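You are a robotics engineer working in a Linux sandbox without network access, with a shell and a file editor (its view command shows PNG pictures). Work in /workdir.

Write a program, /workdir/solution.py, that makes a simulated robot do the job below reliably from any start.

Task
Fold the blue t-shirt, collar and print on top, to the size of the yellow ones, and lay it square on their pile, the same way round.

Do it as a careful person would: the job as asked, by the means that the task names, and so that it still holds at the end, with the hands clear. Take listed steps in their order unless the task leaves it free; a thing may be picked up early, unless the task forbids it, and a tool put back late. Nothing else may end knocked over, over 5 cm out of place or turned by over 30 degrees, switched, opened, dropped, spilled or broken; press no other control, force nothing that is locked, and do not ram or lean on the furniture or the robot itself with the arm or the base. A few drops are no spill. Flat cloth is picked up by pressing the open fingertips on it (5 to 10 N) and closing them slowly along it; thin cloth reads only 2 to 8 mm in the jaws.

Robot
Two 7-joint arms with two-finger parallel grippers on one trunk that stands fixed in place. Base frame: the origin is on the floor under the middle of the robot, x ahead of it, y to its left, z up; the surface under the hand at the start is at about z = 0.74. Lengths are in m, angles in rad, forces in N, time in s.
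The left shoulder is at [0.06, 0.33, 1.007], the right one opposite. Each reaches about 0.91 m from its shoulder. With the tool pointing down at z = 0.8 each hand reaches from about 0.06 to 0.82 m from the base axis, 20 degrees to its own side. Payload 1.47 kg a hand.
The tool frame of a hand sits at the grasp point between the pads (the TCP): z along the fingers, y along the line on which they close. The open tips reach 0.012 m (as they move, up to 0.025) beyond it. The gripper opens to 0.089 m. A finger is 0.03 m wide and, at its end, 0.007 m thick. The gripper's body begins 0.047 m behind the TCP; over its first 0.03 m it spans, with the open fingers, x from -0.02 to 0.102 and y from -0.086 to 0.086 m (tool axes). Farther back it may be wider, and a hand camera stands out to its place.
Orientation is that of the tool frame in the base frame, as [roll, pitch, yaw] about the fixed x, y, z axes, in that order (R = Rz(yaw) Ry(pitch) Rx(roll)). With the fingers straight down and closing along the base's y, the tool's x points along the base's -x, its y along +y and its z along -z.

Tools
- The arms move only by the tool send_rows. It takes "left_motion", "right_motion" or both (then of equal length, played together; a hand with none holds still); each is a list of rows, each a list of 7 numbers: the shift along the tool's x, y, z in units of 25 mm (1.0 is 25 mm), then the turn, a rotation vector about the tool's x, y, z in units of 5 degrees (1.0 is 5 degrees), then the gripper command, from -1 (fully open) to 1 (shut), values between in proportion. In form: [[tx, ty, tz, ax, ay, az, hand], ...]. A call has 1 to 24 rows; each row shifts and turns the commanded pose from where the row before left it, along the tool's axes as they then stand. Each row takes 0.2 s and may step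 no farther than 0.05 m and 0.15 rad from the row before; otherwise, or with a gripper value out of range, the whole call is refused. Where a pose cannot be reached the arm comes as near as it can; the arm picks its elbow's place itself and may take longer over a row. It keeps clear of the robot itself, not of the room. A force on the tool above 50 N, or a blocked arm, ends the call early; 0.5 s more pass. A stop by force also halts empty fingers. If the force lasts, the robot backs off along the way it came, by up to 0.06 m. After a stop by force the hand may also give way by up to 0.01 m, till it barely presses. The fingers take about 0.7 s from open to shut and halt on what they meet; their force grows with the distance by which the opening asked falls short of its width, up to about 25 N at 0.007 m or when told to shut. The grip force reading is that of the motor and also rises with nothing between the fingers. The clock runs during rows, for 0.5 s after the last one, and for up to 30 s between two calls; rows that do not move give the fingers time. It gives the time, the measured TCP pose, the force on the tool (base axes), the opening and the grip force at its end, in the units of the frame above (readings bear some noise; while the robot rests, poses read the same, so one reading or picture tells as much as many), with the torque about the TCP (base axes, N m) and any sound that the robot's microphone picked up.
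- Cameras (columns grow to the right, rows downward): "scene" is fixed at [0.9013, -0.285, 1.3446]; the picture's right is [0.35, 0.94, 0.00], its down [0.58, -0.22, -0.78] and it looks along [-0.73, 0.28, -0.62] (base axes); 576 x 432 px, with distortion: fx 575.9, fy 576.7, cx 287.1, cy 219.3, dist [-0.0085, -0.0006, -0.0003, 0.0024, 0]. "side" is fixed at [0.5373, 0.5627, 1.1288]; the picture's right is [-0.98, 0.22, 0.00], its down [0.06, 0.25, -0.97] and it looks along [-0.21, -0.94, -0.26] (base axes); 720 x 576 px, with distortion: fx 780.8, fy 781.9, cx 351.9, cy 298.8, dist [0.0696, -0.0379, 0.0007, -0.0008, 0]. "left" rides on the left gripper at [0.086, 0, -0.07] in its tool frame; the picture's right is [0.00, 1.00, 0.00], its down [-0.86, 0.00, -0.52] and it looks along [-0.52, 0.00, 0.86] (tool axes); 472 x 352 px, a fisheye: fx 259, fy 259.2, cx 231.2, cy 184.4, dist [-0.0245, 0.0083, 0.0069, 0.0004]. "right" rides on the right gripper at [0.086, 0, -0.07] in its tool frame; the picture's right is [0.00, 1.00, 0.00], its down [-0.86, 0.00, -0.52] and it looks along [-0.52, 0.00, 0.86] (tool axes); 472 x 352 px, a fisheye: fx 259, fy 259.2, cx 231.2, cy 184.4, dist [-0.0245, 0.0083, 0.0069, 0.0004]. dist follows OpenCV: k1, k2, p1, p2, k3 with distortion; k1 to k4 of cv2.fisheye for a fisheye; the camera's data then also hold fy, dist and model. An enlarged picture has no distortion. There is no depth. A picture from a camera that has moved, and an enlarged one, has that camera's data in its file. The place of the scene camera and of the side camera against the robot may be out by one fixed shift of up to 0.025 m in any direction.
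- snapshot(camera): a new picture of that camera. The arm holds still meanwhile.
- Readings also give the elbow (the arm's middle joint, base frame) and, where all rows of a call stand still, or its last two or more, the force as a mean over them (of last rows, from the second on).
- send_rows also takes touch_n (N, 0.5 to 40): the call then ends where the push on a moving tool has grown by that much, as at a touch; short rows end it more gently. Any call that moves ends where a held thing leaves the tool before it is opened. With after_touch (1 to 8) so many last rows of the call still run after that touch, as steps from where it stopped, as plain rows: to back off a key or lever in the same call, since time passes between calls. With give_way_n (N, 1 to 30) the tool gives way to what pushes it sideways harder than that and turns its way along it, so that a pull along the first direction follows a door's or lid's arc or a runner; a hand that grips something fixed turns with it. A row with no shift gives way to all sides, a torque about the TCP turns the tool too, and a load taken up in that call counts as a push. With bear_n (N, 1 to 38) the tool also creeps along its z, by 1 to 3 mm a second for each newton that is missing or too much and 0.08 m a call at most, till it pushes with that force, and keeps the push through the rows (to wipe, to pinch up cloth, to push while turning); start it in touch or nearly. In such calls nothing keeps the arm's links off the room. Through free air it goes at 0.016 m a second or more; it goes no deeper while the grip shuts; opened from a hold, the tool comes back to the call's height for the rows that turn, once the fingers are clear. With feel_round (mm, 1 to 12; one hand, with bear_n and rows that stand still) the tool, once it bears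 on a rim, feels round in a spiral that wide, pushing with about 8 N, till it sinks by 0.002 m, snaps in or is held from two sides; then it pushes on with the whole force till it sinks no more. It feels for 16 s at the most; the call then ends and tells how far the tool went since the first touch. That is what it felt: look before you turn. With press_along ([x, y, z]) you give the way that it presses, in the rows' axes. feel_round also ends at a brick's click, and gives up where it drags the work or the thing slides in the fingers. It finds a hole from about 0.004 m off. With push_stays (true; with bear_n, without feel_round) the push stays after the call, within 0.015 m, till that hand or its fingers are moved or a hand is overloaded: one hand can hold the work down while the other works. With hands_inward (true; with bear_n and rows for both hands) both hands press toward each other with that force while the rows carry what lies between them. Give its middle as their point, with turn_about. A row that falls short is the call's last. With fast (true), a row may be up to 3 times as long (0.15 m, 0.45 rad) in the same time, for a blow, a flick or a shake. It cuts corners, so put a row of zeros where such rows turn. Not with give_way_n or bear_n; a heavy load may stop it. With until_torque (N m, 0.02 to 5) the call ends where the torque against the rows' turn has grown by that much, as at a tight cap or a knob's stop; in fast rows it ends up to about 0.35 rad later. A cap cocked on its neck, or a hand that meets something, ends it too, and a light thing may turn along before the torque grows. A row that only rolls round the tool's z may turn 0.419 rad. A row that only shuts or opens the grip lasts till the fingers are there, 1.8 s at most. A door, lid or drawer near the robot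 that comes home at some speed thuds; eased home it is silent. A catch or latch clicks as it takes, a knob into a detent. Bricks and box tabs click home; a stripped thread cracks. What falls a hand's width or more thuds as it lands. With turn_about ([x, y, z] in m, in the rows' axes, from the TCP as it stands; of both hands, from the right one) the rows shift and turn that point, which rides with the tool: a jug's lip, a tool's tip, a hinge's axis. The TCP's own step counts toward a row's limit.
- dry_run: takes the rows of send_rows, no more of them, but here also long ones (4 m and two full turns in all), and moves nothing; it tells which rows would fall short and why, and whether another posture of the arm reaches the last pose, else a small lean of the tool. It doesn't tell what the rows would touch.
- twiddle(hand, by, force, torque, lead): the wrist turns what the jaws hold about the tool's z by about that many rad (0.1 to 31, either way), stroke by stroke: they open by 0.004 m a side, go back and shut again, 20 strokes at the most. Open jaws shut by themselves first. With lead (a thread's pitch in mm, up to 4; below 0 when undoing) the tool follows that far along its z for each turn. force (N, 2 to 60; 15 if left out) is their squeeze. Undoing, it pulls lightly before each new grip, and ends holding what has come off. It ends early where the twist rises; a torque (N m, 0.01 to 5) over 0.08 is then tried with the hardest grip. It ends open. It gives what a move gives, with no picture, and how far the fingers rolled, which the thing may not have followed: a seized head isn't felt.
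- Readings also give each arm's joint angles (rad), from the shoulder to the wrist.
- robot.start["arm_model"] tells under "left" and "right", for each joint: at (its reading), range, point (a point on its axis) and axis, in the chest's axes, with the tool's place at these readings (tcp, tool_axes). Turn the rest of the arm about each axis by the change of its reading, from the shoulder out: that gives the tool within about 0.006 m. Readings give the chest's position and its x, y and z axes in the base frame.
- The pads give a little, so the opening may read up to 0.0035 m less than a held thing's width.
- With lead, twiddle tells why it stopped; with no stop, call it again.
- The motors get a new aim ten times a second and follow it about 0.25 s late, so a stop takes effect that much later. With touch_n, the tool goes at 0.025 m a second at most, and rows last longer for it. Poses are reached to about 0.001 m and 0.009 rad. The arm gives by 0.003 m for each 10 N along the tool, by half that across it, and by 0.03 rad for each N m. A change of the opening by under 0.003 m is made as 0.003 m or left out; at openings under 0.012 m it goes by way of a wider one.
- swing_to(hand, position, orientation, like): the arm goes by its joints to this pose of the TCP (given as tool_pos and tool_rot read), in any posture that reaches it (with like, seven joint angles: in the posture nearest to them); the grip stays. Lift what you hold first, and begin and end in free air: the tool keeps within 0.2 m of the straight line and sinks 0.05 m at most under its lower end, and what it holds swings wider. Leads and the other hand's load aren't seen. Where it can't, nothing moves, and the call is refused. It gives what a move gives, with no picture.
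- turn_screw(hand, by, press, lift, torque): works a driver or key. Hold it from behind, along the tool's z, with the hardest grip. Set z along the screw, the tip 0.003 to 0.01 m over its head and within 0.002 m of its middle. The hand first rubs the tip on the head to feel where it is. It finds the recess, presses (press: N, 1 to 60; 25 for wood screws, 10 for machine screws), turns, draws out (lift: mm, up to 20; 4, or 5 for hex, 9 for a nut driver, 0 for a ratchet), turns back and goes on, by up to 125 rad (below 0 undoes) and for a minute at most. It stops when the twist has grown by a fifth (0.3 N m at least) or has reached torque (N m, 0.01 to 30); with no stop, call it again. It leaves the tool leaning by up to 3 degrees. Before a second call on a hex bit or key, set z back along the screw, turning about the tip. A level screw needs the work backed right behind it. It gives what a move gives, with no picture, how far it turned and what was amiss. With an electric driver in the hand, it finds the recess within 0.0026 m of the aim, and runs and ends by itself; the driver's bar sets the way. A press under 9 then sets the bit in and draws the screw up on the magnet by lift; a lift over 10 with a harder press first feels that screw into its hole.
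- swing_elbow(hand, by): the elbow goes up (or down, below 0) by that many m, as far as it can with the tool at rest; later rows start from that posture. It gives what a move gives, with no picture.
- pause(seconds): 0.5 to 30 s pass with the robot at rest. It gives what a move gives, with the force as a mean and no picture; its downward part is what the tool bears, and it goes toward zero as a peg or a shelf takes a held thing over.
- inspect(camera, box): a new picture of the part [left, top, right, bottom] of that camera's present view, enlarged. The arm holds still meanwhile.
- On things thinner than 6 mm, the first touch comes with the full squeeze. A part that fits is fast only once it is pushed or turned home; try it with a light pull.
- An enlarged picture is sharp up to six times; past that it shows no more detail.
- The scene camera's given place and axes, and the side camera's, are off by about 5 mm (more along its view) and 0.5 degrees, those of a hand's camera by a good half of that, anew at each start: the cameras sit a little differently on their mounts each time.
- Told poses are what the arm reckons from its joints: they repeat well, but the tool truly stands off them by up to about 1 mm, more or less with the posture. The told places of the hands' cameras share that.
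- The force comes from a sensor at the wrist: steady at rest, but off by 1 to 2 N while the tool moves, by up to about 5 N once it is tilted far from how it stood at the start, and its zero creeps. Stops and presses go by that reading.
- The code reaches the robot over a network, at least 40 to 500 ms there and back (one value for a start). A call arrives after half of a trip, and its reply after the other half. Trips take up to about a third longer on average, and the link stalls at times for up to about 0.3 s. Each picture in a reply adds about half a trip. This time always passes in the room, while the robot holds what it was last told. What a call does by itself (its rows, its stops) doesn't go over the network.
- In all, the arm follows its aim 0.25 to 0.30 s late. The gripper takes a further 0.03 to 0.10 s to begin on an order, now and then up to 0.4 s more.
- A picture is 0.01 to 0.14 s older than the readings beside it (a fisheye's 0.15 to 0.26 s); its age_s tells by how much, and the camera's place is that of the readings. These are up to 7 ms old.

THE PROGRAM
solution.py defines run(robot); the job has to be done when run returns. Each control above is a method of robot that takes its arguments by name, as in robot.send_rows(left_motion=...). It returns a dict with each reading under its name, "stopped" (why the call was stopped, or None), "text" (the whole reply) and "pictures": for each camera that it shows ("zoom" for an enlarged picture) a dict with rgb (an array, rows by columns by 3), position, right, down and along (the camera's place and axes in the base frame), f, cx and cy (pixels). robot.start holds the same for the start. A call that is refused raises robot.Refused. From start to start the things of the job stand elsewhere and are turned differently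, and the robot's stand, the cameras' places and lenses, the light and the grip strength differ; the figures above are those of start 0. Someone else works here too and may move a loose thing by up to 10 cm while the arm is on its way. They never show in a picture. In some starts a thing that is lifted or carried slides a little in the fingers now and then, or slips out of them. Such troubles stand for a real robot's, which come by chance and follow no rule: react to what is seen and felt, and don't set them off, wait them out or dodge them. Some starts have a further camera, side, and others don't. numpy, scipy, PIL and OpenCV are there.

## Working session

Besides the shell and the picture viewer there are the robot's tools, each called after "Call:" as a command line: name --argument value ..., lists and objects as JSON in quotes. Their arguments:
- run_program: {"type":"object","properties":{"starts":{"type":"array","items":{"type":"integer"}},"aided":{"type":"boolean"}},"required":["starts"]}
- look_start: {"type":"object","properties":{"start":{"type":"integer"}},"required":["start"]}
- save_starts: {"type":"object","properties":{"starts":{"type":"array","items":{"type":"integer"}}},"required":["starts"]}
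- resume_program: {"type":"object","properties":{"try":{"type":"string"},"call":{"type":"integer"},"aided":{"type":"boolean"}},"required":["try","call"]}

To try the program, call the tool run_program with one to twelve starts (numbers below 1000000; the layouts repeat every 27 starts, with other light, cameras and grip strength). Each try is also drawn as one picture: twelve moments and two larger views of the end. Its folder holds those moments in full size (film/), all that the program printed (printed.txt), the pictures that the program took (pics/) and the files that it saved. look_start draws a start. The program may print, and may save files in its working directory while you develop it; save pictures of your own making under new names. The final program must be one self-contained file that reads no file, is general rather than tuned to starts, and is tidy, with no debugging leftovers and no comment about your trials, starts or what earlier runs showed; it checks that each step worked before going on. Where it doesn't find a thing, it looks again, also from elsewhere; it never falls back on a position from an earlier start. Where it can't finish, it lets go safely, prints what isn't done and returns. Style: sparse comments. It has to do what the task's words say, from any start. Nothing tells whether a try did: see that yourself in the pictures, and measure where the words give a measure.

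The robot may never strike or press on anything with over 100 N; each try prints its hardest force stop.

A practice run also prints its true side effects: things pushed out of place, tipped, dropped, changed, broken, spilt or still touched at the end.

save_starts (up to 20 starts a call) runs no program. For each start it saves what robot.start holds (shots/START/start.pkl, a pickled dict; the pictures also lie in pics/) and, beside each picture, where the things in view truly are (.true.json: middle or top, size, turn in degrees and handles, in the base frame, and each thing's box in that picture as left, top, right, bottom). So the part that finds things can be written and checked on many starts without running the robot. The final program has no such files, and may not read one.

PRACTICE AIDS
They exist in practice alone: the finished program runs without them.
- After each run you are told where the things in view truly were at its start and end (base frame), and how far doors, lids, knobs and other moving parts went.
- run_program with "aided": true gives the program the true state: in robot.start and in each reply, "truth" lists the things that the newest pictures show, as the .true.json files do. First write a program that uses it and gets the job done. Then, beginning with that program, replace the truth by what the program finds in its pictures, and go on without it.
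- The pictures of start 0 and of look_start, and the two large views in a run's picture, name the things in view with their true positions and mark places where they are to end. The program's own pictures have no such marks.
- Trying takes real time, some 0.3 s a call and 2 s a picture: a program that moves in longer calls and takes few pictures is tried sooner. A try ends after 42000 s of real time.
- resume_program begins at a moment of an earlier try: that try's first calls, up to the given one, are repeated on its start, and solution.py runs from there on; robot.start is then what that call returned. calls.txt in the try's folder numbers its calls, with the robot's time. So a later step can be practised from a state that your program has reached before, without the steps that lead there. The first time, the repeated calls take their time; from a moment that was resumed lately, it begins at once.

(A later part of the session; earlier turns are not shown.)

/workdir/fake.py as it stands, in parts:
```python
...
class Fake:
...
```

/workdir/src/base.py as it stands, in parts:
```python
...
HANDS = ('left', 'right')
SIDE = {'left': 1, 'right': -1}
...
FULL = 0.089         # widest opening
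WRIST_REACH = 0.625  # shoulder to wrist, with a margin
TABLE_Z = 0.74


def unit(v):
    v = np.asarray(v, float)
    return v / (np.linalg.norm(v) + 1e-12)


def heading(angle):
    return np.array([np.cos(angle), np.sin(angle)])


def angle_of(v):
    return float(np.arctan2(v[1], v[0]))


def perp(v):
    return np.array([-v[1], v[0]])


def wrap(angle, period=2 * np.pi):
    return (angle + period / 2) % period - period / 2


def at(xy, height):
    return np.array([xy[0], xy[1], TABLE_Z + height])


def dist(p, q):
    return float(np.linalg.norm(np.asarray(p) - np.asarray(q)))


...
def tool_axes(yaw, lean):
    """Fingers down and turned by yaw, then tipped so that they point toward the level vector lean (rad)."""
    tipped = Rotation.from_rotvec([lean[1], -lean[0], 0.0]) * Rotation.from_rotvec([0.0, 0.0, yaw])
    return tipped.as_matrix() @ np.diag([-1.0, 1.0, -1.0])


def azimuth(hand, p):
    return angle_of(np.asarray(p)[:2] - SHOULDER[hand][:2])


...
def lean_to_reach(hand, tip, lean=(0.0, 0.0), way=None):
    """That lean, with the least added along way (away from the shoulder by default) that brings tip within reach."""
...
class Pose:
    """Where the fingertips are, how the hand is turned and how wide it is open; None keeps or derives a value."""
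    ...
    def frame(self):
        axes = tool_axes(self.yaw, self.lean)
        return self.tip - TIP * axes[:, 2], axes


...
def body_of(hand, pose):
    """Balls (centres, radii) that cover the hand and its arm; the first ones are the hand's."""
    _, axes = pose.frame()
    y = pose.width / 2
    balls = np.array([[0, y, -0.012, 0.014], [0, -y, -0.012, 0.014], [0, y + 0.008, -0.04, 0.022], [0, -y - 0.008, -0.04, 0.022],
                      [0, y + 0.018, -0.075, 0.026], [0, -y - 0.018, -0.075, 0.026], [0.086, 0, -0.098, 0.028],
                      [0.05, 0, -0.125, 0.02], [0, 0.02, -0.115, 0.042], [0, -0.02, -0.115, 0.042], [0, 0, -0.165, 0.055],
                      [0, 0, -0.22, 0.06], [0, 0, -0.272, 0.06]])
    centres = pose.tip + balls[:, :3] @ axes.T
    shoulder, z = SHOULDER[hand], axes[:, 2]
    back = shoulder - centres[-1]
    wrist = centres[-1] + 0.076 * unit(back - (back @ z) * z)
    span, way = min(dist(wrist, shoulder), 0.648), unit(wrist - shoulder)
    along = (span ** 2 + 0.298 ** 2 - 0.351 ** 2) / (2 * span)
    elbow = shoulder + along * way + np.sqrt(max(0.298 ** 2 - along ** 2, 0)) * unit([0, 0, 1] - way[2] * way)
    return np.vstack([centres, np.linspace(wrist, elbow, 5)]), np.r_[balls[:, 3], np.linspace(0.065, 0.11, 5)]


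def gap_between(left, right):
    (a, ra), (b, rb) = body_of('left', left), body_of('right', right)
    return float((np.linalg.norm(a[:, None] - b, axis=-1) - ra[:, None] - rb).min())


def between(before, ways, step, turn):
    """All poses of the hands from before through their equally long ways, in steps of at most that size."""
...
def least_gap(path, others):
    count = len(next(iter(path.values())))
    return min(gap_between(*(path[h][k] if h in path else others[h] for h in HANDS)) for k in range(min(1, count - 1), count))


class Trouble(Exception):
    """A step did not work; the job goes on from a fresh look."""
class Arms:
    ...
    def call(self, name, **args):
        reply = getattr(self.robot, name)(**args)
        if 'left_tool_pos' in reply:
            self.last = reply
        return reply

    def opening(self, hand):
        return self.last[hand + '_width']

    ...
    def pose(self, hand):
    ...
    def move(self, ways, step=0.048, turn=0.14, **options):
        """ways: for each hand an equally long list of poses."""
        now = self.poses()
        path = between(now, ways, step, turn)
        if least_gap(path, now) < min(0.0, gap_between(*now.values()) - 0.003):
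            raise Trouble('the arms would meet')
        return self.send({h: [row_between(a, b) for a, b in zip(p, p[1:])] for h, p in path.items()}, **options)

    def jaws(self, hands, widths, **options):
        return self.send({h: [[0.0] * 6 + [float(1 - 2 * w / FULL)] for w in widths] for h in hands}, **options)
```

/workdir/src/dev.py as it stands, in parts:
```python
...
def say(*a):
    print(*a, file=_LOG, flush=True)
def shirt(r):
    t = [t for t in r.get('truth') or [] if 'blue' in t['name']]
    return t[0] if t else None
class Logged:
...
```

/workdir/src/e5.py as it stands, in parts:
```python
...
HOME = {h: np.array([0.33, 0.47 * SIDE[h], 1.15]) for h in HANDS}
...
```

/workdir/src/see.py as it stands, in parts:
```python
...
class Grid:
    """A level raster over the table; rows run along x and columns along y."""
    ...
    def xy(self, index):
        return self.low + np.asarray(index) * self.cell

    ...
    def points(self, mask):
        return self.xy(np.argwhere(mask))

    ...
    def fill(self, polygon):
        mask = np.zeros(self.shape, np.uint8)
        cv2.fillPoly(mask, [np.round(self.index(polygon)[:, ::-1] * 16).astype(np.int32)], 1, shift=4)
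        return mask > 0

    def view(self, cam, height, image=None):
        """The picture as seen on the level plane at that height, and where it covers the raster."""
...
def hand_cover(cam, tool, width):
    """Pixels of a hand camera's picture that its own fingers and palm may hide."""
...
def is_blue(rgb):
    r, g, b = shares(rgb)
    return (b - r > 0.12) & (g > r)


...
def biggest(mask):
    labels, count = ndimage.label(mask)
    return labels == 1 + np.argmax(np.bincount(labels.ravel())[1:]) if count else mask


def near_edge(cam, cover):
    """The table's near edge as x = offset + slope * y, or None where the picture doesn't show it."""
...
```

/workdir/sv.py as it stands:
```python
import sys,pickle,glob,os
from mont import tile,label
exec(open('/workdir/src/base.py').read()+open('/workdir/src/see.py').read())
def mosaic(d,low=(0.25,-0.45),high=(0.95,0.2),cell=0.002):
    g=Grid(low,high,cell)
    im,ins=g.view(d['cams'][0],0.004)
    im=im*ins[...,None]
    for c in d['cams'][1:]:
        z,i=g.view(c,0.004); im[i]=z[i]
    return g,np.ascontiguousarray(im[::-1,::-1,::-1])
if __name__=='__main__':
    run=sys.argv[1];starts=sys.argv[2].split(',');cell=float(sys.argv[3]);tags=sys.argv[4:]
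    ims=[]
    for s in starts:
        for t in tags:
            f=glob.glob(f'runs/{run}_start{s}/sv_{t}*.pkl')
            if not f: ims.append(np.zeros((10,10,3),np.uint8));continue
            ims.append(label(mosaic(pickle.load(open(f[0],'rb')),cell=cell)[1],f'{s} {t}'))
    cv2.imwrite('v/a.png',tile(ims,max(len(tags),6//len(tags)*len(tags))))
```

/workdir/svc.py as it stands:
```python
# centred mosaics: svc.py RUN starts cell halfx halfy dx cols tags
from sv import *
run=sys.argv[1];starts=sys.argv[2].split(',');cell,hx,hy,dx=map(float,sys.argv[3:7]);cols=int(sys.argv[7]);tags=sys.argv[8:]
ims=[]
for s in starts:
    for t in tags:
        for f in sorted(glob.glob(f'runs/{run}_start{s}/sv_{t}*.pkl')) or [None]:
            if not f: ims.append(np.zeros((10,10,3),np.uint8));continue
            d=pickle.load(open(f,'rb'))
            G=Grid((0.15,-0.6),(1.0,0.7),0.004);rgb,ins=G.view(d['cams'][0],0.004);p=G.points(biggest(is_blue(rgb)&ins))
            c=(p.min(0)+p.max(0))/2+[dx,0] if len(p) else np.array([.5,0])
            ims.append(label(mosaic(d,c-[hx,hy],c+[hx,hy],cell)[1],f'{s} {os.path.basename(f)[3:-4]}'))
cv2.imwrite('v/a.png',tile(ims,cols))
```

View /workdir/v/a.png

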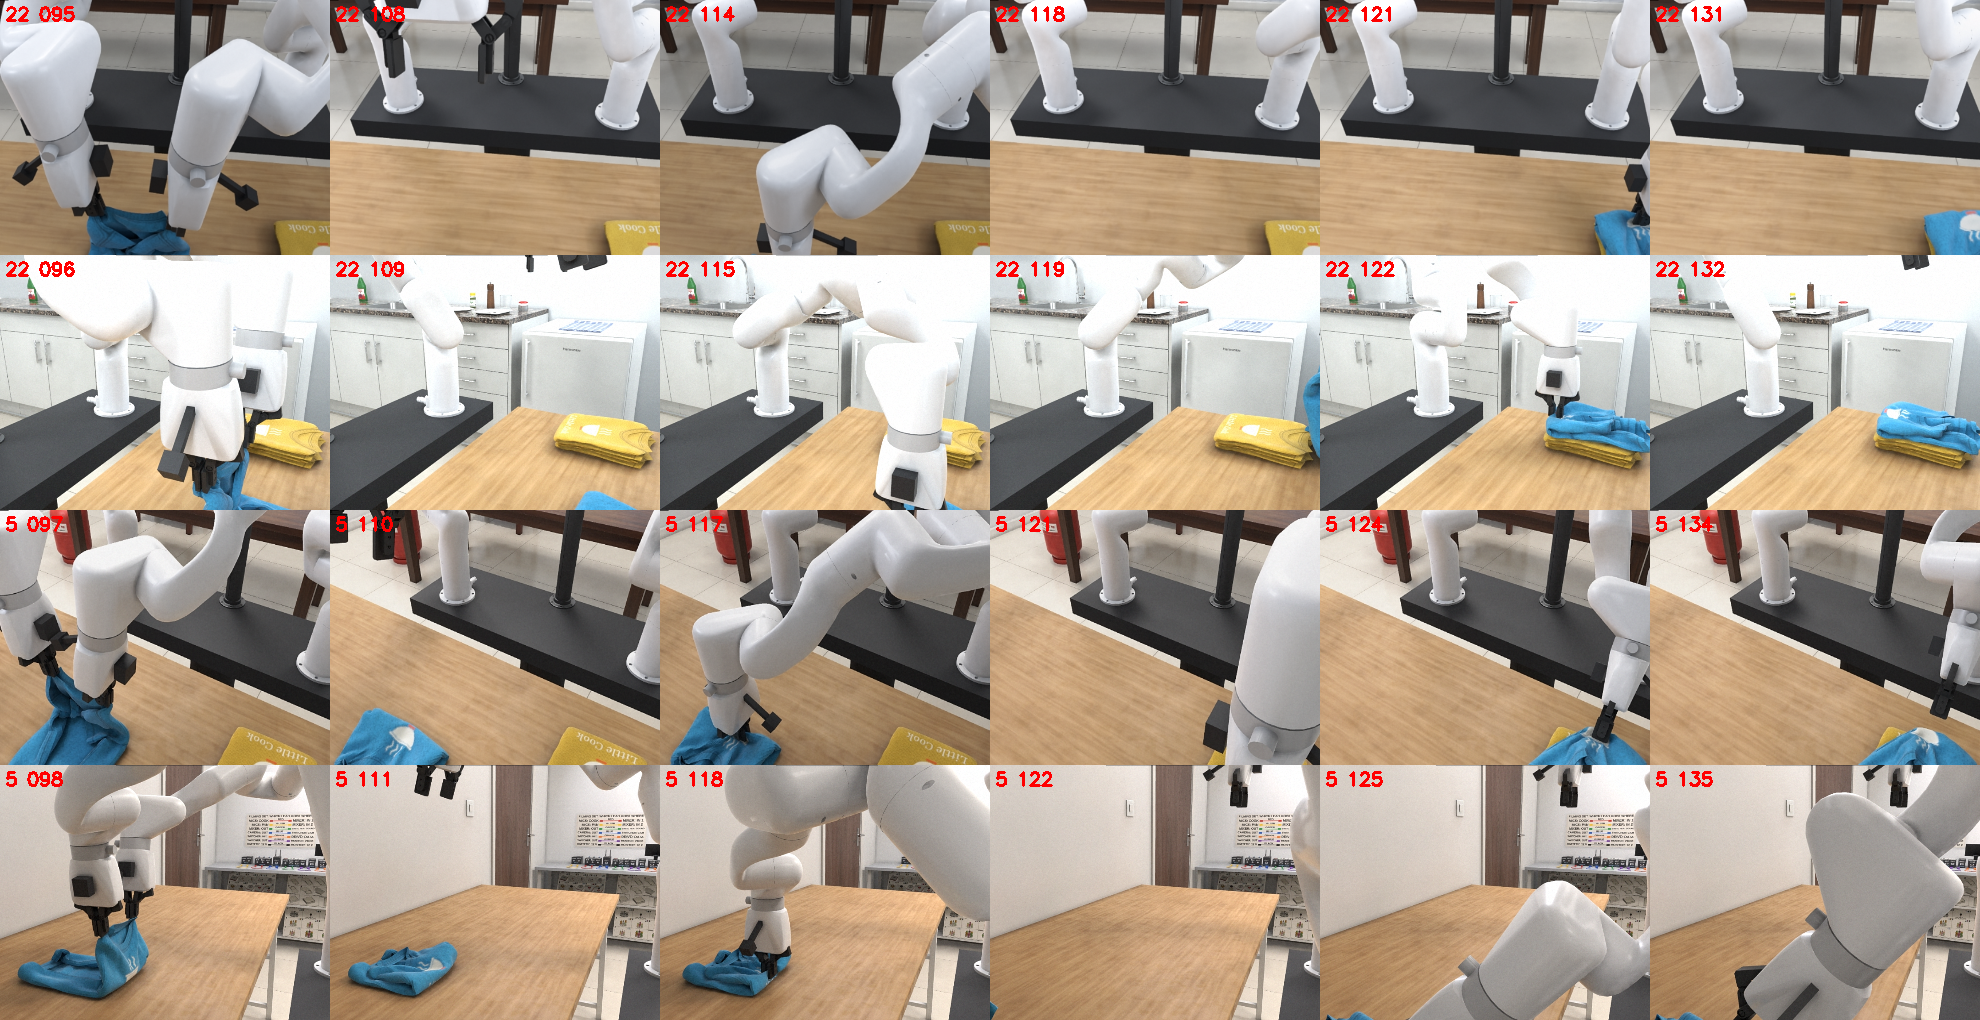

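```bash
cd /workdir
python3 - <<'EOF'
s=open('src/base.py').read()
s=s.replace("[0.05, 0, -0.125, 0.02], [0, 0.02","[0.05, 0, -0.125, 0.02], [-0.04, 0, -0.14, 0.028], [0, 0.05, -0.19, 0.02], [0, -0.05, -0.19, 0.02],\n                      [0, 0.02")
s=s.replace("TABLE_Z = 0.74\n","TABLE_Z = 0.74\nHOME = {h: np.array([0.33, 0.47 * SIDE[h], 1.15]) for h in HANDS}\n")
s=s.replace("def at(xy, height):","def turned(v, angle):\n    return np.cos(angle) * np.asarray(v) + np.sin(angle) * perp(v)\n\n\ndef at(xy, height):")
open('src/base.py','w').write(s)
EOF
cat > src/act.py <<'EOF'


# ---------------------------------------------------------------- handling cloth

def yaw_for(hand, xy, closing, camera_side):
    """The yaw that closes the jaws along that direction, with the camera as near to that side as the wrist allows."""
    yaws = [angle_of(closing) + (k + 0.5) * np.pi for k in range(-4, 4)]
    yaws = [y for y in yaws if 0.3 < SIDE[hand] * (y - azimuth(hand, xy)) < 5.55]
    return max(yaws, key=lambda y: -heading(y) @ camera_side)


def travel(arms, goals):
    """Brings the empty hands to poses in free air, and a hand without a goal out of the way."""
    now = arms.poses()
    goals = {h: goals.get(h, Pose(HOME[h])) for h in HANDS}
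    close = dist(now['left'].tip, now['right'].tip) < 0.35
    up = {h: Pose([p.tip[0], p.tip[1] + 0.06 * SIDE[h] * close, max(p.tip[2], TABLE_Z + 0.16)]) for h, p in now.items()}
    homeward = {h: [up[h], Pose(HOME[h]), Pose(None, goals[h].yaw), goals[h]] for h in HANDS}
    for ways in ({h: [up[h], goals[h]] for h in HANDS}, homeward):
        if least_gap(between(now, ways, 0.048, 0.14), now) > min(0.03, gap_between(*now.values()) - 0.003):
            break
    reply = arms.move(ways)
    for h, goal in goals.items():
        if dist(arms.pose(h).tip, goal.tip) > 0.03:
            raise Trouble(f'the {h} hand did not get to its place: {reply["stopped"]}')


def lowest(pose):
    """How far the lowest corner of the fingers lies under the point between their tips."""
    axes = tool_axes(pose.yaw, pose.lean)
    return abs(axes[2, 0]) * 0.015 + abs(axes[2, 1]) * (pose.width / 2 + 0.006)


def pinch(arms, grips, floor=0.0, press=7):
    """grips: for each hand a pose with a level tip. Presses the open fingertips on the cloth and closes them."""
    poses = {}
    for h, g in grips.items():
        sideways = heading(g.yaw)
        way = sideways if abs(sideways @ heading(azimuth(h, g.tip))) > 0.8 else None
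        poses[h] = Pose(g.tip, g.yaw, lean_to_reach(h, at(g.tip, 0.02), (0, 0) if g.lean is None else g.lean, way), g.width)
    apart = 0.1 * (len(grips) - 1)
    travel(arms, {h: Pose(at(p.tip + [0, apart * SIDE[h]], floor + 0.18), p.yaw, p.lean, p.width) for h, p in poses.items()})
    arms.move({h: [Pose(at(p.tip, floor + lowest(p) + z), None, p.lean) for z in (0.06, 0.015, 0.005)] for h, p in poses.items()})
    width = max(p.width for p in poses.values())
    arms.jaws(list(grips), [width] * 4 + [width / 2, 0.0], bear_n=press)
    say('PINCH', {h: (p.tip.round(3), round(p.yaw, 2), p.lean.round(2), arms.opening(h)) for h, p in poses.items()}, 'gap %.3f' % gap_between(*arms.poses().values()))
    return all(arms.opening(h) > 0.0016 for h in grips)


def stretch(arms, force, most=0.62):
    """Draws the hands apart until the cloth is taut; gives their distance with it just so."""
    tips = {h: arms.pose(h).tip for h in HANDS}
    middle, line = (tips['left'] + tips['right']) / 2, unit(tips['left'] - tips['right'])
    span = min(most, dist(*tips.values()) + 0.2)
    arms.move({h: [Pose(middle + SIDE[h] * line * span / 2)] for h in HANDS}, step=0.005, touch_n=force)
    return dist(arms.pose('left').tip, arms.pose('right').tip) - 0.006


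def release(arms, hands, width=0.035, sweep=(0.0, 0.0)):
    """Opens the jaws, brushes on along sweep so that the pinched end falls flat, and rises."""
    sweep, ways = np.array([*sweep, 0.0]), {}
    for h in hands:
        p = arms.pose(h)
        steps = ((0, 0.002, 0.6 * width), (0, 0.004, width), (0.5, 0.005, width), (1, 0.008, width), (1.5, 0.12, width))
        ways[h] = [Pose(p.tip + k * sweep + [0, 0, z], None, p.lean, w) for k, z, w in steps]
    arms.move(ways)


def arc(start, end, rise, last, count=6):
    """Points (level place, height) of a half ellipse that turns a flap over."""
    turns = np.arange(1, count + 1) / count * np.pi
    return [(start + (end - start) * (1 - np.cos(t)) / 2, 0.004 + rise * np.sin(t) + last * t / np.pi) for t in turns]
EOF
python3 - <<'EOF'
e=open('/workdir/src/e5.py').read()
new='''
D = np.radians
HEAPS = {0:(0.548,-0.095),1:(0.587,-0.058),2:(0.501,0.045),5:(0.529,-0.01),6:(0.46,-0.067),8:(0.483,-0.006),13:(0.573,-0.076),14:(0.494,-0.03),22:(0.437,0.064),24:(0.631,-0.028),12:(0.527,-0.113),21:(0.528,0.14)}
PILES = {0:(0.468,0.174,-16),13:(0.509,0.165,2),1:(0.61,0.265,10),2:(0.508,0.323,-14),5:(0.476,0.31,2),6:(0.428,0.229,-24),8:(0.496,0.293,18),9:(0.639,0.275,-17),14:(0.494,0.244,16),22:(0.548,0.327,4),23:(0.496,0.275,26),24:(0.467,0.254,2),12:(0.453,0.194,-21),21:(0.56,0.383,-11)}
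# hem inset, hands, scoop lean, depth, drag
VAR = {1:(0.006,1,0.9,0.03,1),2:(0.010,1,0.9,0.045,0),5:(0.006,1,0,0.004,1),8:(0.010,1,0,0.012,0),21:(0.006,1,0.9,0.045,1),22:(0.010,1,0.7,0.03,0),
       0:(0.006,2,0,0.006,1),6:(0.010,2,0,0.012,0),12:(0.006,2,0,0.006,0),13:(0.010,2,0.7,0.025,1),14:(0.006,2,0,0.012,1),24:(0.010,2,0.7,0.025,0)}
GRID = Grid((0.15, -0.6), (1.0, 0.7), 0.002)
X, Y = np.array([1.0, 0]), np.array([0, 1.0])

def survey(a, xy, tag, hand='right', height=0.004):
    travel(a, {hand: Pose([xy[0] - 0.05, xy[1], 1.16], D(180) * SIDE[hand], (0.3, 0), FULL)})
    a.call('pause', seconds=0.5)
    r = a.call('snapshot', camera=hand)
    cam = r['pictures'][hand]
    m = biggest(is_blue(cam['rgb']))
    v, u = np.nonzero(m)
    cams = [cam]
    u0, u1, v0, v1 = max(u.min() - 8, 0), min(u.max() + 8, 471), max(v.min() - 8, 0), min(v.max() + 8, 351)
    um, vm = (u0 + u1) // 2, (v0 + v1) // 2
    for box in ([u0, v0, um + 8, vm + 8], [um - 8, v0, u1, vm + 8], [u0, vm - 8, um + 8, v1], [um - 8, vm - 8, u1, v1]):
        cams.append(a.call('inspect', camera=hand, box=[int(k) for k in box])['pictures']['zoom'])
    t = shirt(r)
    say('SURVEY', tag, t)
    pickle.dump(dict(cams=cams, truth=r.get('truth'), tool=a.pose(hand).frame()), open('sv_%s.pkl' % tag, 'wb'))
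    rgb, inside = GRID.view(cam, height)
    return t, GRID.points(biggest(is_blue(rgb) & inside)), cam

def shots(a, *more):
    for cam in ('scene', 'side') + more:
        if cam in a.robot.start['pictures']:
            a.call('snapshot', camera=cam)

def extreme(pts, d, band=0.005):
    k = pts @ d
    p = pts[k > k.max() - band].mean(0)
    return p + (k.max() - p @ d) * d

def run(robot):
    try:
        body(Logged(robot))
    except Exception:
        say(traceback.format_exc()); print(traceback.format_exc()[-200:])

def body(robot):
    a = Arms(robot)
    tr = shirt(robot.start)
    c = np.array(tr['centre'])[:2]
    n = min(HEAPS, key=lambda n: dist(c, HEAPS[n]))
    hem_in, hands, scoop, depth, drag = VAR[n]
    pile, pu = np.array(PILES[n][:2]), heading(D(PILES[n][2]))
    _, _, cam = survey(a, c, '0heap')
    e = near_edge(cam, hand_cover(cam, a.pose('right').frame(), FULL))
    edge = e[0] if e else 0.2
    yc = min(-0.03, min((pile + s * 0.115 * pu + t * 0.095 * perp(pu))[1] for s in (-1, 1) for t in (-1, 1)) - 0.26)
    say('variant', n, VAR[n], 'edge', edge, 'yc', yc)
    oc = np.array(tr['own_corners'])[2:, :2]
    oc = oc[np.argsort(-oc[:, 1])]
    th = angle_of(oc[0] - oc[1]) - np.pi / 2
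    G = {h: Pose(p + 0.008 * unit(c - p), yaw_for(h, p, perp(c - p), unit(p - c)), None, 0.04) for h, p in zip(HANDS, oc)}
    pinch(a, G)
    a.move({h: [Pose(at(G[h].tip, 0.08)), Pose([0.5, yc + SIDE[h] * 0.15, 1.0], G[h].yaw - th), Pose([0.42, yc + SIDE[h] * 0.18, 1.12])] for h in HANDS})
    w = stretch(a, 3.5)
    x1 = max(0.65, edge + 0.36)
    a.move({h: [Pose([x, yc + SIDE[h] * w / 2, z]) for x, z in ((x1 - 0.35, 1.08), (x1 - 0.05, 0.78), (x1, 0.752))] for h in HANDS}, step=0.04)
    release(a, HANDS, 0.04)

    for attempt in range(2):
        t, pts, _ = survey(a, (x1 - 0.12, yc), '1lay')
        pts = pts[pts[:, 0] < pts[:, 0].min() + 0.12]
        oc = [extreme(pts, unit(-X + SIDE[h] * Y)) for h in HANDS]
        v = unit(oc[0] - oc[1]); u = -perp(v)
        G = {h: Pose(p - (hem_in + 0.006 * attempt) * unit(-u + SIDE[h] * v), angle_of(u) + SIDE[h] * D(45), None, 0.034) for h, p in zip(HANDS, oc)}
        if pinch(a, G):
            break
        release(a, HANDS)
    x1 = max(0.72, edge + 0.47)
    x0 = x1 - 0.45
    a.move({h: [Pose(at(G[h].tip + 0.04 * u, 0.12)), Pose([0.5, yc + SIDE[h] * 0.14, 1.1], SIDE[h] * D(90)), Pose([0.5, yc + SIDE[h] * 0.14, 1.22])] for h in HANDS})
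    w = stretch(a, 2.5)
    say('span', w)
    a.move({h: [Pose([x0, yc + SIDE[h] * w / 2, 1.2])] for h in HANDS}, step=0.025)
    a.move({h: [Pose([x, yc + SIDE[h] * w / 2, z], SIDE[h] * D(yaw)) for x, z, yaw in ((x1 - 0.05, 0.78, 120), (x1, 0.755, 135))] for h in HANDS}, step=0.04)
    o, u, v = np.array([x1 + 0.005, yc]), X, Y
    for h in ('right', 'left'):
        s = SIDE[h]
        p = a.pose(h).tip[:2]
        q = np.array([x1, yc + s * (2 * 0.089 - w / 2 + 0.008)])
        a.move({h: [Pose(at(xy, z + 0.006), s * D(135 + 15 * (i + 1))) for i, (xy, z) in enumerate(arc(p, q, 0.045, 0.008))]}, step=0.03)
        release(a, [h], 0.035, 0.012 * unit(X - s * Y))
        if h == 'right':
            a.move({h: [Pose(HOME[h])]})
    for h in ('right', 'left'):
        s = SIDE[h]
        for attempt in range(2):
            t, pts, _ = survey(a, o - 0.2 * u, '3hem' + h[0])
            if h == 'right':
                neck = np.array(t['neck'][:2])
                far = pts[(pts - o) @ u > -0.05]
                hem = o + (far @ v).mean() * v - (o @ v) * v
                u = unit(hem - neck); v = perp(u)
            p = extreme(pts[(pts - neck) @ u < 0.22], s * v) - (0.005 + 0.007 * attempt) * s * v
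            if pinch(a, {h: Pose(p, yaw_for(h, p, v, X), None, 0.032)}):
                break
            release(a, [h])
        q = neck + 0.095 * u + s * (2 * 0.089 - 0.24 + 0.018) * v
        a.move({h: [Pose(at(xy, z)) for xy, z in arc(p, q, 0.105, 0.014)]}, step=0.03)
        release(a, [h], 0.032, -s * v * 0.02)

    def pair(xy, z, turn=0.0, lean=(0, 0)):
        out = {}
        for h in G:
            d = turned(G[h].tip - m, turn)
            out[h] = Pose(at(xy + d, z), G[h].yaw + turn, np.array(lean) - 0.22 * unit(d))
        return out
    def follow(way, step):
        poses = [pair(*w) for w in way]
        a.move({h: [p[h] for p in poses] for h in G}, step=step)

    for attempt in range(2):
        t, pts, _ = survey(a, o - 0.2 * u, '4sides')
        uu, vv = (pts - neck) @ u, (pts - neck) @ v
        mid = (np.percentile(vv[uu < 0.12], 1) + np.percentile(vv[uu < 0.12], 99)) / 2
        end = lambda y: neck + y * v + uu[np.abs(vv - y) < 0.012].min() * u
        G = {h: Pose(end(mid + SIDE[h] * 0.068) + (0.016 + 0.006 * attempt) * u, angle_of(u) + SIDE[h] * D(250), -0.22 * SIDE[h] * v, 0.045) for h in HANDS}
        if pinch(a, G):
            break
        release(a, HANDS, 0.045)
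    m = (G['left'].tip + G['right'].tip) / 2
    run_ = 2 * (0.205 - (m - neck) @ u) - 0.025
    follow(arc(m, m + u * run_, 0.40 * run_, 0.024, 8), 0.035)
    release(a, HANDS, 0.045, 0.02 * u)
    t, pts, _ = survey(a, o - 0.1 * u, '5half', height=0.015)
    shots(a)

    uu, vv = (pts - neck) @ u, (pts - neck) @ v
    mid = (np.percentile(vv, 1) + np.percentile(vv, 99)) / 2
    offs = {'left': 0.0} if hands == 1 else {'left': 0.068, 'right': -0.068}
    if scoop:
        width = 0.06
        G = {h: Pose(end(mid + y), angle_of(u) + SIDE[h] * D(270), scoop * u - 0.22 * np.sign(y) * v, width) for h, y in offs.items()}
        if hands == 1:
            G['left'].yaw = yaw_for('left', G['left'].tip, u, Y)
        back = width / 2 * np.cos(scoop)
        low = {h: lowest(g) + 0.001 for h, g in G.items()}
        travel(a, {h: Pose(at(g.tip - 0.03 * u + 0.1 * (hands - 1) * SIDE[h] * Y, 0.18), g.yaw, g.lean, width) for h, g in G.items()})
        a.move({h: [Pose(at(g.tip + (back - 0.02) * u, low[h] + z), None, g.lean) for z in (0.05, 0.01, 0.0)] for h, g in G.items()})
        a.move({h: [Pose(at(g.tip + (back + depth) * u, low[h]), None, g.lean)] for h, g in G.items()}, step=0.012)
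        shots(a, 'left')
        a.move({h: [Pose(at(g.tip + (depth + back * k) * u, 0.001 + lowest(Pose(None, g.yaw, g.lean, width * k))), None, g.lean, width * k) for k in (0.75, 0.5, 0.25)] for h, g in G.items()})
        a.jaws(list(G), [0, 0])
        say('SCOOP', [a.opening(h) for h in G])
        for g in G.values():
            g.tip = g.tip + depth * u
        eaten = depth
    else:
        G = {h: Pose(end(mid + y) + depth * u, angle_of(u) + SIDE[h] * D(270) if hands == 2 else yaw_for(h, end(mid), u, Y), -0.22 * np.sign(y) * v, 0.05) for h, y in offs.items()}
        pinch(a, G, 0.003)
        eaten = depth + 0.005
    shots(a, 'left')
    m = np.mean([g.tip for g in G.values()], 0)
    turn = wrap(angle_of(pu) - angle_of(u))
    far, near = pile + 0.115 * pu, pile - 0.115 * pu
    hang = 0.235 - eaten
    follow([(m, 0.04, 0, scoop * u), (m + 0.05 * u, 0.15, 0, 0.6 * scoop * u), (m + 0.12 * u, hang + 0.075, 0), (far + 0.03 * drag * pu, hang + 0.075, turn)], 0.03)
    shots(a)
    room = np.clip((near[0] - 0.2) / 0.25, 0.3, 1) * scoop * pu
    way = [(far + 0.035 * pu, hang + 0.015, turn), (far - 0.03 * pu, hang + 0.015, turn)] if drag else [(far + 0.005 * pu, hang + 0.042, turn), (far - 0.03 * pu, hang + 0.025, turn)]
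    follow(way + [(near + (eaten + 0.03) * pu, 0.085, turn, room), (near + eaten * pu, 0.056, turn, room)], 0.025)
    shots(a)
    if scoop:
        ways = {}
        for h in G:
            p = a.pose(h)
            rise = lambda w_: lowest(Pose(None, p.yaw, p.lean, w_)) - lowest(Pose(None, p.yaw, p.lean, 0.01))
            ways[h] = [Pose(p.tip + [0, 0, rise(0.04)], None, p.lean, 0.04), Pose(p.tip + [*(-(depth + 0.02) * pu), rise(0.04) + 0.005], None, p.lean), Pose(p.tip + [*(-(depth + 0.03) * pu), 0.12], None, p.lean)]
        a.move(ways, step=0.02)
    else:
        release(a, list(G), 0.05, -0.01 * pu)
    survey(a, pile, '6pile', 'left')
    shots(a)
'''
open('/workdir/src/e6.py','w').write(new)
open('/workdir/fake4.py','w').write('''from fake import *
os.makedirs('/tmp/f',exist_ok=True);os.chdir('/tmp/f')
g={};exec(open('/workdir/solution.py').read(),g)
old=g['survey']
def sv(a,xy,tag,hand='right',height=0):
    t,pts,cam=old(a,xy,tag,hand)
    x,y=xy
    G=g['GRID']
    rect=lambda x0,x1,w:G.points(G.fill(np.array([[x0,y-w],[x1,y-w],[x1,y+w],[x0,y+w]])))
    if tag=='1lay': pts=rect(x-.14,x+.13,.155)
    if tag[0] in '34':
        t=dict(neck=[x-.22,y,0])
        pts=np.vstack([rect(x-.23,x+.2,.1),rect(x-.12,x-.08,.21)]) if tag[0]=='3' else rect(x-.23,x+.2,.092)
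    if tag=='5half': pts=rect(x-.11,x+.1,.092)
    return t,pts,cam
g['survey']=sv
g['run'](Fake(int(sys.argv[1])))
''')
EOF
cat src/base.py src/see.py src/act.py src/dev.py src/e6.py > solution.py; for n in 0 1 2 5 6 8 12 13 14 21 22 24; do echo -n "$n: "; python3 fake4.py $n 2>&1 | tail -5; grep -c . /tmp/f/log.txt | tr '\n' ' '; grep -o 'gap [-0-9.]\{5\}' /tmp/f/log.txt | tr '\n' ' '; echo; done
```

```text
0: 70 gap 0.020 gap 0.124 gap 0.436 gap 0.327 gap 0.068 gap 0.063 
1: 73 gap 0.020 gap 0.124 gap 0.422 gap 0.364 gap 0.068 
2: 72 gap 0.020 gap 0.118 gap 0.403 gap 0.376 gap 0.068 
5: 71 gap 0.020 gap 0.124 gap 0.401 gap 0.378 gap 0.068 gap 0.326 
6: 71 gap 0.019 gap 0.118 gap 0.425 gap 0.343 gap 0.068 gap 0.063 
8: 71 gap 0.020 gap 0.118 gap 0.410 gap 0.366 gap 0.068 gap 0.316 
12: 71 gap 0.020 gap 0.124 gap 0.433 gap 0.332 gap 0.068 gap 0.063 
13: 73 gap 0.019 gap 0.118 gap 0.432 gap 0.332 gap 0.068 
14: 71 gap 0.019 gap 0.124 gap 0.428 gap 0.354 gap 0.068 gap 0.063 
21: 74 gap 0.020 gap 0.124 gap 0.397 gap 0.383 gap 0.068 
22: 73 gap 0.019 gap 0.118 gap 0.399 gap 0.382 gap 0.068 
24: 73 gap 0.019 gap 0.118 gap 0.421 gap 0.365 gap 0.068 
```

Call:
run_program --starts '[0,1,2,5,6,8,12,13,14,21,22,24]' --aided true

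```text
start 0: the program ran to its end; ended at 183 s after 102 calls; force stops 0; side effects: none; picture: runs/008_start0/film.png
truly, at the start (base frame, m): blue t-shirt middle [0.548, -0.095, 0.772], its own corners (two of the hem, then the upper outer ends) [[0.469, -0.101, 0.741], [0.541, -0.092, 0.741], [0.598, -0.194, 0.741], [0.492, -0.019, 0.741]], the middle of its top edge [0.632, -0.117, 0.745], 20% lying open; folded yellow t-shirt middle [0.468, 0.174, 0.771], turned -106.0 degrees; folded yellow t-shirt middle [0.477, 0.175, 0.75], turned -109.0 degrees
truly, at the end (base frame, m): blue t-shirt middle [0.469, 0.176, 0.795], its own corners (two of the hem, then the upper outer ends) [[0.564, 0.157, 0.788], [0.554, 0.112, 0.796], [0.503, 0.178, 0.802], [0.493, 0.148, 0.786]], the middle of its top edge [0.57, 0.135, 0.789], 28% lying open; folded yellow t-shirt middle [0.468, 0.174, 0.771], turned -106.0 degrees; folded yellow t-shirt middle [0.477, 0.175, 0.75], turned -109.0 degrees

start 1: the program ran to its end; ended at 224 s after 107 calls; force stops 0; side effects: none; picture: runs/008_start1/film.png
truly, at the start (base frame, m): blue t-shirt middle [0.587, -0.058, 0.772], its own corners (two of the hem, then the upper outer ends) [[0.509, -0.073, 0.741], [0.58, -0.055, 0.741], [0.649, -0.149, 0.741], [0.522, 0.011, 0.741]], the middle of its top edge [0.673, -0.07, 0.745], 21% lying open; folded yellow t-shirt middle [0.61, 0.265, 0.771], turned -80.0 degrees; folded yellow t-shirt middle [0.621, 0.277, 0.75], turned -83.0 degrees
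truly, at the end (base frame, m): blue t-shirt middle [0.616, 0.268, 0.797], its own corners (two of the hem, then the upper outer ends) [[0.716, 0.299, 0.803], [0.732, 0.257, 0.787], [0.606, 0.3, 0.805], [0.67, 0.255, 0.791]], the middle of its top edge [0.715, 0.281, 0.805], 26% lying open; folded yellow t-shirt middle [0.61, 0.265, 0.771], turned -80.0 degrees; folded yellow t-shirt middle [0.621, 0.277, 0.75], turned -83.0 degrees

start 2: the program ran to its end; ended at 194 s after 106 calls; force stops 0; side effects: none; picture: runs/008_start2/film.png
truly, at the start (base frame, m): blue t-shirt middle [0.501, 0.045, 0.772], its own corners (two of the hem, then the upper outer ends) [[0.422, 0.044, 0.741], [0.495, 0.049, 0.741], [0.546, -0.056, 0.741], [0.45, 0.125, 0.741]], the middle of its top edge [0.584, 0.019, 0.745], 21% lying open; folded yellow t-shirt middle [0.508, 0.323, 0.771], turned -104.0 degrees; folded yellow t-shirt middle [0.517, 0.323, 0.75], turned -106.0 degrees
truly, at the end (base frame, m): blue t-shirt middle [0.505, 0.328, 0.801], its own corners (two of the hem, then the upper outer ends) [[0.588, 0.31, 0.804], [0.585, 0.273, 0.785], [0.532, 0.358, 0.806], [0.516, 0.333, 0.806]], the middle of its top edge [0.605, 0.297, 0.805], 24% lying open; folded yellow t-shirt middle [0.508, 0.323, 0.771], turned -104.0 degrees; folded yellow t-shirt middle [0.517, 0.323, 0.75], turned -106.0 degrees

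start 5: the program ran to its end; ended at 218 s after 102 calls; force stops 0; side effects: none; picture: runs/008_start5/film.png
truly, at the start (base frame, m): blue t-shirt middle [0.529, -0.01, 0.772], its own corners (two of the hem, then the upper outer ends) [[0.45, -0.004, 0.741], [0.523, -0.005, 0.741], [0.565, -0.115, 0.741], [0.486, 0.074, 0.741]], the middle of its top edge [0.609, -0.044, 0.745], 20% lying open; folded yellow t-shirt middle [0.476, 0.31, 0.771], turned -88.0 degrees; folded yellow t-shirt middle [0.487, 0.315, 0.75], turned -90.0 degrees
truly, at the end (base frame, m): blue t-shirt middle [0.472, 0.311, 0.8], its own corners (two of the hem, then the upper outer ends) [[0.581, 0.362, 0.794], [0.553, 0.302, 0.783], [0.516, 0.324, 0.816], [0.551, 0.31, 0.811]], the middle of its top edge [0.552, 0.254, 0.811], 24% lying open; folded yellow t-shirt middle [0.476, 0.31, 0.771], turned -88.0 degrees; folded yellow t-shirt middle [0.487, 0.315, 0.75], turned -90.0 degrees

start 6: the program ran to its end; ended at 188 s after 102 calls; force stops 0; side effects: none; picture: runs/008_start6/film.png
truly, at the start (base frame, m): blue t-shirt middle [0.46, -0.067, 0.772], its own corners (two of the hem, then the upper outer ends) [[0.383, -0.049, 0.741], [0.455, -0.062, 0.741], [0.481, -0.175, 0.741], [0.429, 0.022, 0.741]], the middle of its top edge [0.535, -0.112, 0.745], 21% lying open; folded yellow t-shirt middle [0.428, 0.229, 0.771], turned -114.0 degrees; folded yellow t-shirt middle [0.437, 0.234, 0.75], turned -117.0 degrees
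truly, at the end (base frame, m): blue t-shirt middle [0.404, 0.236, 0.794], its own corners (two of the hem, then the upper outer ends) [[0.496, 0.211, 0.795], [0.488, 0.174, 0.797], [0.437, 0.256, 0.805], [0.442, 0.252, 0.793]], the middle of its top edge [0.498, 0.188, 0.796], 28% lying open; folded yellow t-shirt middle [0.428, 0.229, 0.771], turned -114.0 degrees; folded yellow t-shirt middle [0.437, 0.234, 0.75], turned -117.0 degrees

start 8: the program ran to its end; ended at 216 s after 102 calls; force stops 0; side effects: none; picture: runs/008_start8/film.png
truly, at the start (base frame, m): blue t-shirt middle [0.483, -0.006, 0.772], its own corners (two of the hem, then the upper outer ends) [[0.405, -0.016, 0.741], [0.476, -0.003, 0.741], [0.539, -0.102, 0.741], [0.424, 0.067, 0.741]], the middle of its top edge [0.568, -0.024, 0.745], 20% lying open; folded yellow t-shirt middle [0.496, 0.293, 0.771], turned -72.0 degrees; folded yellow t-shirt middle [0.505, 0.304, 0.75], turned -74.0 degrees
truly, at the end (base frame, m): blue t-shirt middle [0.471, 0.288, 0.798], its own corners (two of the hem, then the upper outer ends) [[0.554, 0.323, 0.79], [0.543, 0.3, 0.797], [0.491, 0.332, 0.811], [0.524, 0.271, 0.793]], the middle of its top edge [0.571, 0.311, 0.789], 24% lying open; folded yellow t-shirt middle [0.496, 0.293, 0.771], turned -72.0 degrees; folded yellow t-shirt middle [0.505, 0.304, 0.75], turned -74.0 degrees

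start 12: the program ran to its end; ended at 222 s after 113 calls; force stops 0; side effects: none; picture: runs/008_start12/film.png
truly, at the start (base frame, m): blue t-shirt middle [0.527, -0.113, 0.772], its own corners (two of the hem, then the upper outer ends) [[0.45, -0.094, 0.741], [0.521, -0.107, 0.741], [0.545, -0.222, 0.741], [0.497, -0.023, 0.741]], the middle of its top edge [0.6, -0.159, 0.745], 21% lying open; folded yellow t-shirt middle [0.453, 0.194, 0.771], turned -111.0 degrees; folded yellow t-shirt middle [0.463, 0.197, 0.75], turned -113.0 degrees
truly, at the end (base frame, m): blue t-shirt middle [0.432, 0.206, 0.794], its own corners (two of the hem, then the upper outer ends) [[0.517, 0.196, 0.789], [0.504, 0.126, 0.79], [0.467, 0.204, 0.799], [0.475, 0.192, 0.787]], the middle of its top edge [0.534, 0.173, 0.783], 29% lying open; folded yellow t-shirt middle [0.453, 0.194, 0.771], turned -111.0 degrees; folded yellow t-shirt middle [0.463, 0.197, 0.75], turned -113.0 degrees

start 13: the program ran to its end; ended at 208 s after 120 calls; force stops 0; side effects: none; picture: runs/008_start13/film.png
truly, at the start (base frame, m): blue t-shirt middle [0.573, -0.076, 0.772], its own corners (two of the hem, then the upper outer ends) [[0.496, -0.096, 0.741], [0.566, -0.074, 0.741], [0.641, -0.163, 0.741], [0.504, -0.012, 0.741]], the middle of its top edge [0.66, -0.081, 0.745], 20% lying open; folded yellow t-shirt middle [0.509, 0.165, 0.771], turned -88.0 degrees; folded yellow t-shirt middle [0.519, 0.17, 0.75], turned -90.0 degrees
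truly, at the end (base frame, m): blue t-shirt middle [0.638, -0.304, 0.764], its own corners (two of the hem, then the upper outer ends) [[0.709, -0.314, 0.75], [0.651, -0.373, 0.766], [0.661, -0.29, 0.781], [0.667, -0.332, 0.755]], the middle of its top edge [0.686, -0.382, 0.746], 21% lying open; folded yellow t-shirt middle [0.509, 0.165, 0.771], turned -88.0 degrees; folded yellow t-shirt middle [0.519, 0.17, 0.75], turned -90.0 degrees

start 14: the program ran to its end; ended at 212 s after 102 calls; force stops 0; side effects: none; picture: runs/008_start14/film.png
truly, at the start (base frame, m): blue t-shirt middle [0.494, -0.03, 0.772], its own corners (two of the hem, then the upper outer ends) [[0.421, -0.061, 0.741], [0.486, -0.029, 0.741], [0.573, -0.106, 0.741], [0.416, 0.024, 0.741]], the middle of its top edge [0.58, -0.023, 0.745], 21% lying open; folded yellow t-shirt middle [0.494, 0.244, 0.771], turned -74.0 degrees; folded yellow t-shirt middle [0.503, 0.256, 0.75], turned -76.0 degrees
truly, at the end (base frame, m): blue t-shirt middle [0.471, 0.232, 0.795], its own corners (two of the hem, then the upper outer ends) [[0.572, 0.246, 0.789], [0.587, 0.228, 0.789], [0.467, 0.271, 0.802], [0.509, 0.222, 0.794]], the middle of its top edge [0.565, 0.245, 0.792], 27% lying open; folded yellow t-shirt middle [0.493, 0.244, 0.771], turned -74.0 degrees; folded yellow t-shirt middle [0.503, 0.256, 0.75], turned -76.0 degrees

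start 21: the program ran to its end; ended at 226 s after 108 calls; force stops 0; side effects: none; picture: runs/008_start21/film.png
truly, at the start (base frame, m): blue t-shirt middle [0.528, 0.14, 0.772], its own corners (two of the hem, then the upper outer ends) [[0.452, 0.117, 0.741], [0.52, 0.142, 0.741], [0.599, 0.055, 0.741], [0.457, 0.202, 0.741]], the middle of its top edge [0.615, 0.137, 0.745], 21% lying open; folded yellow t-shirt middle [0.56, 0.383, 0.771], turned -101.0 degrees; folded yellow t-shirt middle [0.57, 0.381, 0.75], turned -103.0 degrees
truly, at the end (base frame, m): blue t-shirt middle [0.556, 0.379, 0.8], its own corners (two of the hem, then the upper outer ends) [[0.665, 0.356, 0.803], [0.654, 0.338, 0.793], [0.552, 0.397, 0.815], [0.571, 0.358, 0.802]], the middle of its top edge [0.655, 0.362, 0.812], 25% lying open; folded yellow t-shirt middle [0.56, 0.383, 0.771], turned -101.0 degrees; folded yellow t-shirt middle [0.57, 0.381, 0.75], turned -103.0 degrees

start 22: the program ran to its end; ended at 198 s after 107 calls; force stops 0; side effects: none; picture: runs/008_start22/film.png
truly, at the start (base frame, m): blue t-shirt middle [0.437, 0.064, 0.772], its own corners (two of the hem, then the upper outer ends) [[0.359, 0.048, 0.741], [0.429, 0.066, 0.741], [0.5, -0.026, 0.741], [0.371, 0.132, 0.741]], the middle of its top edge [0.523, 0.054, 0.745], 21% lying open; folded yellow t-shirt middle [0.548, 0.327, 0.771], turned -86.0 degrees; folded yellow t-shirt middle [0.559, 0.333, 0.75], turned -89.0 degrees
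truly, at the end (base frame, m): blue t-shirt middle [0.525, 0.324, 0.799], its own corners (two of the hem, then the upper outer ends) [[0.618, 0.333, 0.796], [0.613, 0.284, 0.802], [0.549, 0.36, 0.803], [0.566, 0.297, 0.804]], the middle of its top edge [0.63, 0.314, 0.806], 24% lying open; folded yellow t-shirt middle [0.548, 0.327, 0.771], turned -86.0 degrees; folded yellow t-shirt middle [0.559, 0.333, 0.75], turned -89.0 degrees

start 24: the program ran to its end; ended at 178 s after 100 calls; force stops 0; side effects: none; picture: runs/008_start24/film.png
truly, at the start (base frame, m): blue t-shirt middle [0.631, -0.028, 0.772], its own corners (two of the hem, then the upper outer ends) [[0.552, -0.02, 0.741], [0.625, -0.023, 0.741], [0.665, -0.133, 0.741], [0.589, 0.056, 0.741]], the middle of its top edge [0.711, -0.063, 0.745], 20% lying open; folded yellow t-shirt middle [0.467, 0.254, 0.771], turned -88.0 degrees; folded yellow t-shirt middle [0.477, 0.259, 0.75], turned -90.0 degrees
truly, at the end (base frame, m): blue t-shirt middle [0.618, -0.026, 0.765], its own corners (two of the hem, then the upper outer ends) [[0.682, -0.01, 0.746], [0.672, -0.045, 0.75], [0.606, -0.017, 0.753], [0.586, 0.0, 0.756]], the middle of its top edge [0.696, -0.02, 0.745], 21% lying open; folded yellow t-shirt middle [0.467, 0.254, 0.771], turned -88.0 degrees; folded yellow t-shirt middle [0.477, 0.259, 0.75], turned -90.0 degrees
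^^^^^^^^^^^^
  File "solution.py", line 355, in travel
    raise Trouble(f'the {h} hand did not get to its place: {reply["stopped"]}')
<run_path>.Trouble: the left hand did not get to its place: None
```

```bash
cd /workdir && python3 svc.py 008 0,6,12,14,13,24 0.0017 0.25 0.25 0 5 3hemr 3heml 4 5 6 && cp v/a.png v/b.png && python3 svc.py 008 1,2,5,8,21,22 0.0017 0.25 0.25 0 5 3hemr 3heml 4 5 6
```

```text
(no output)
```

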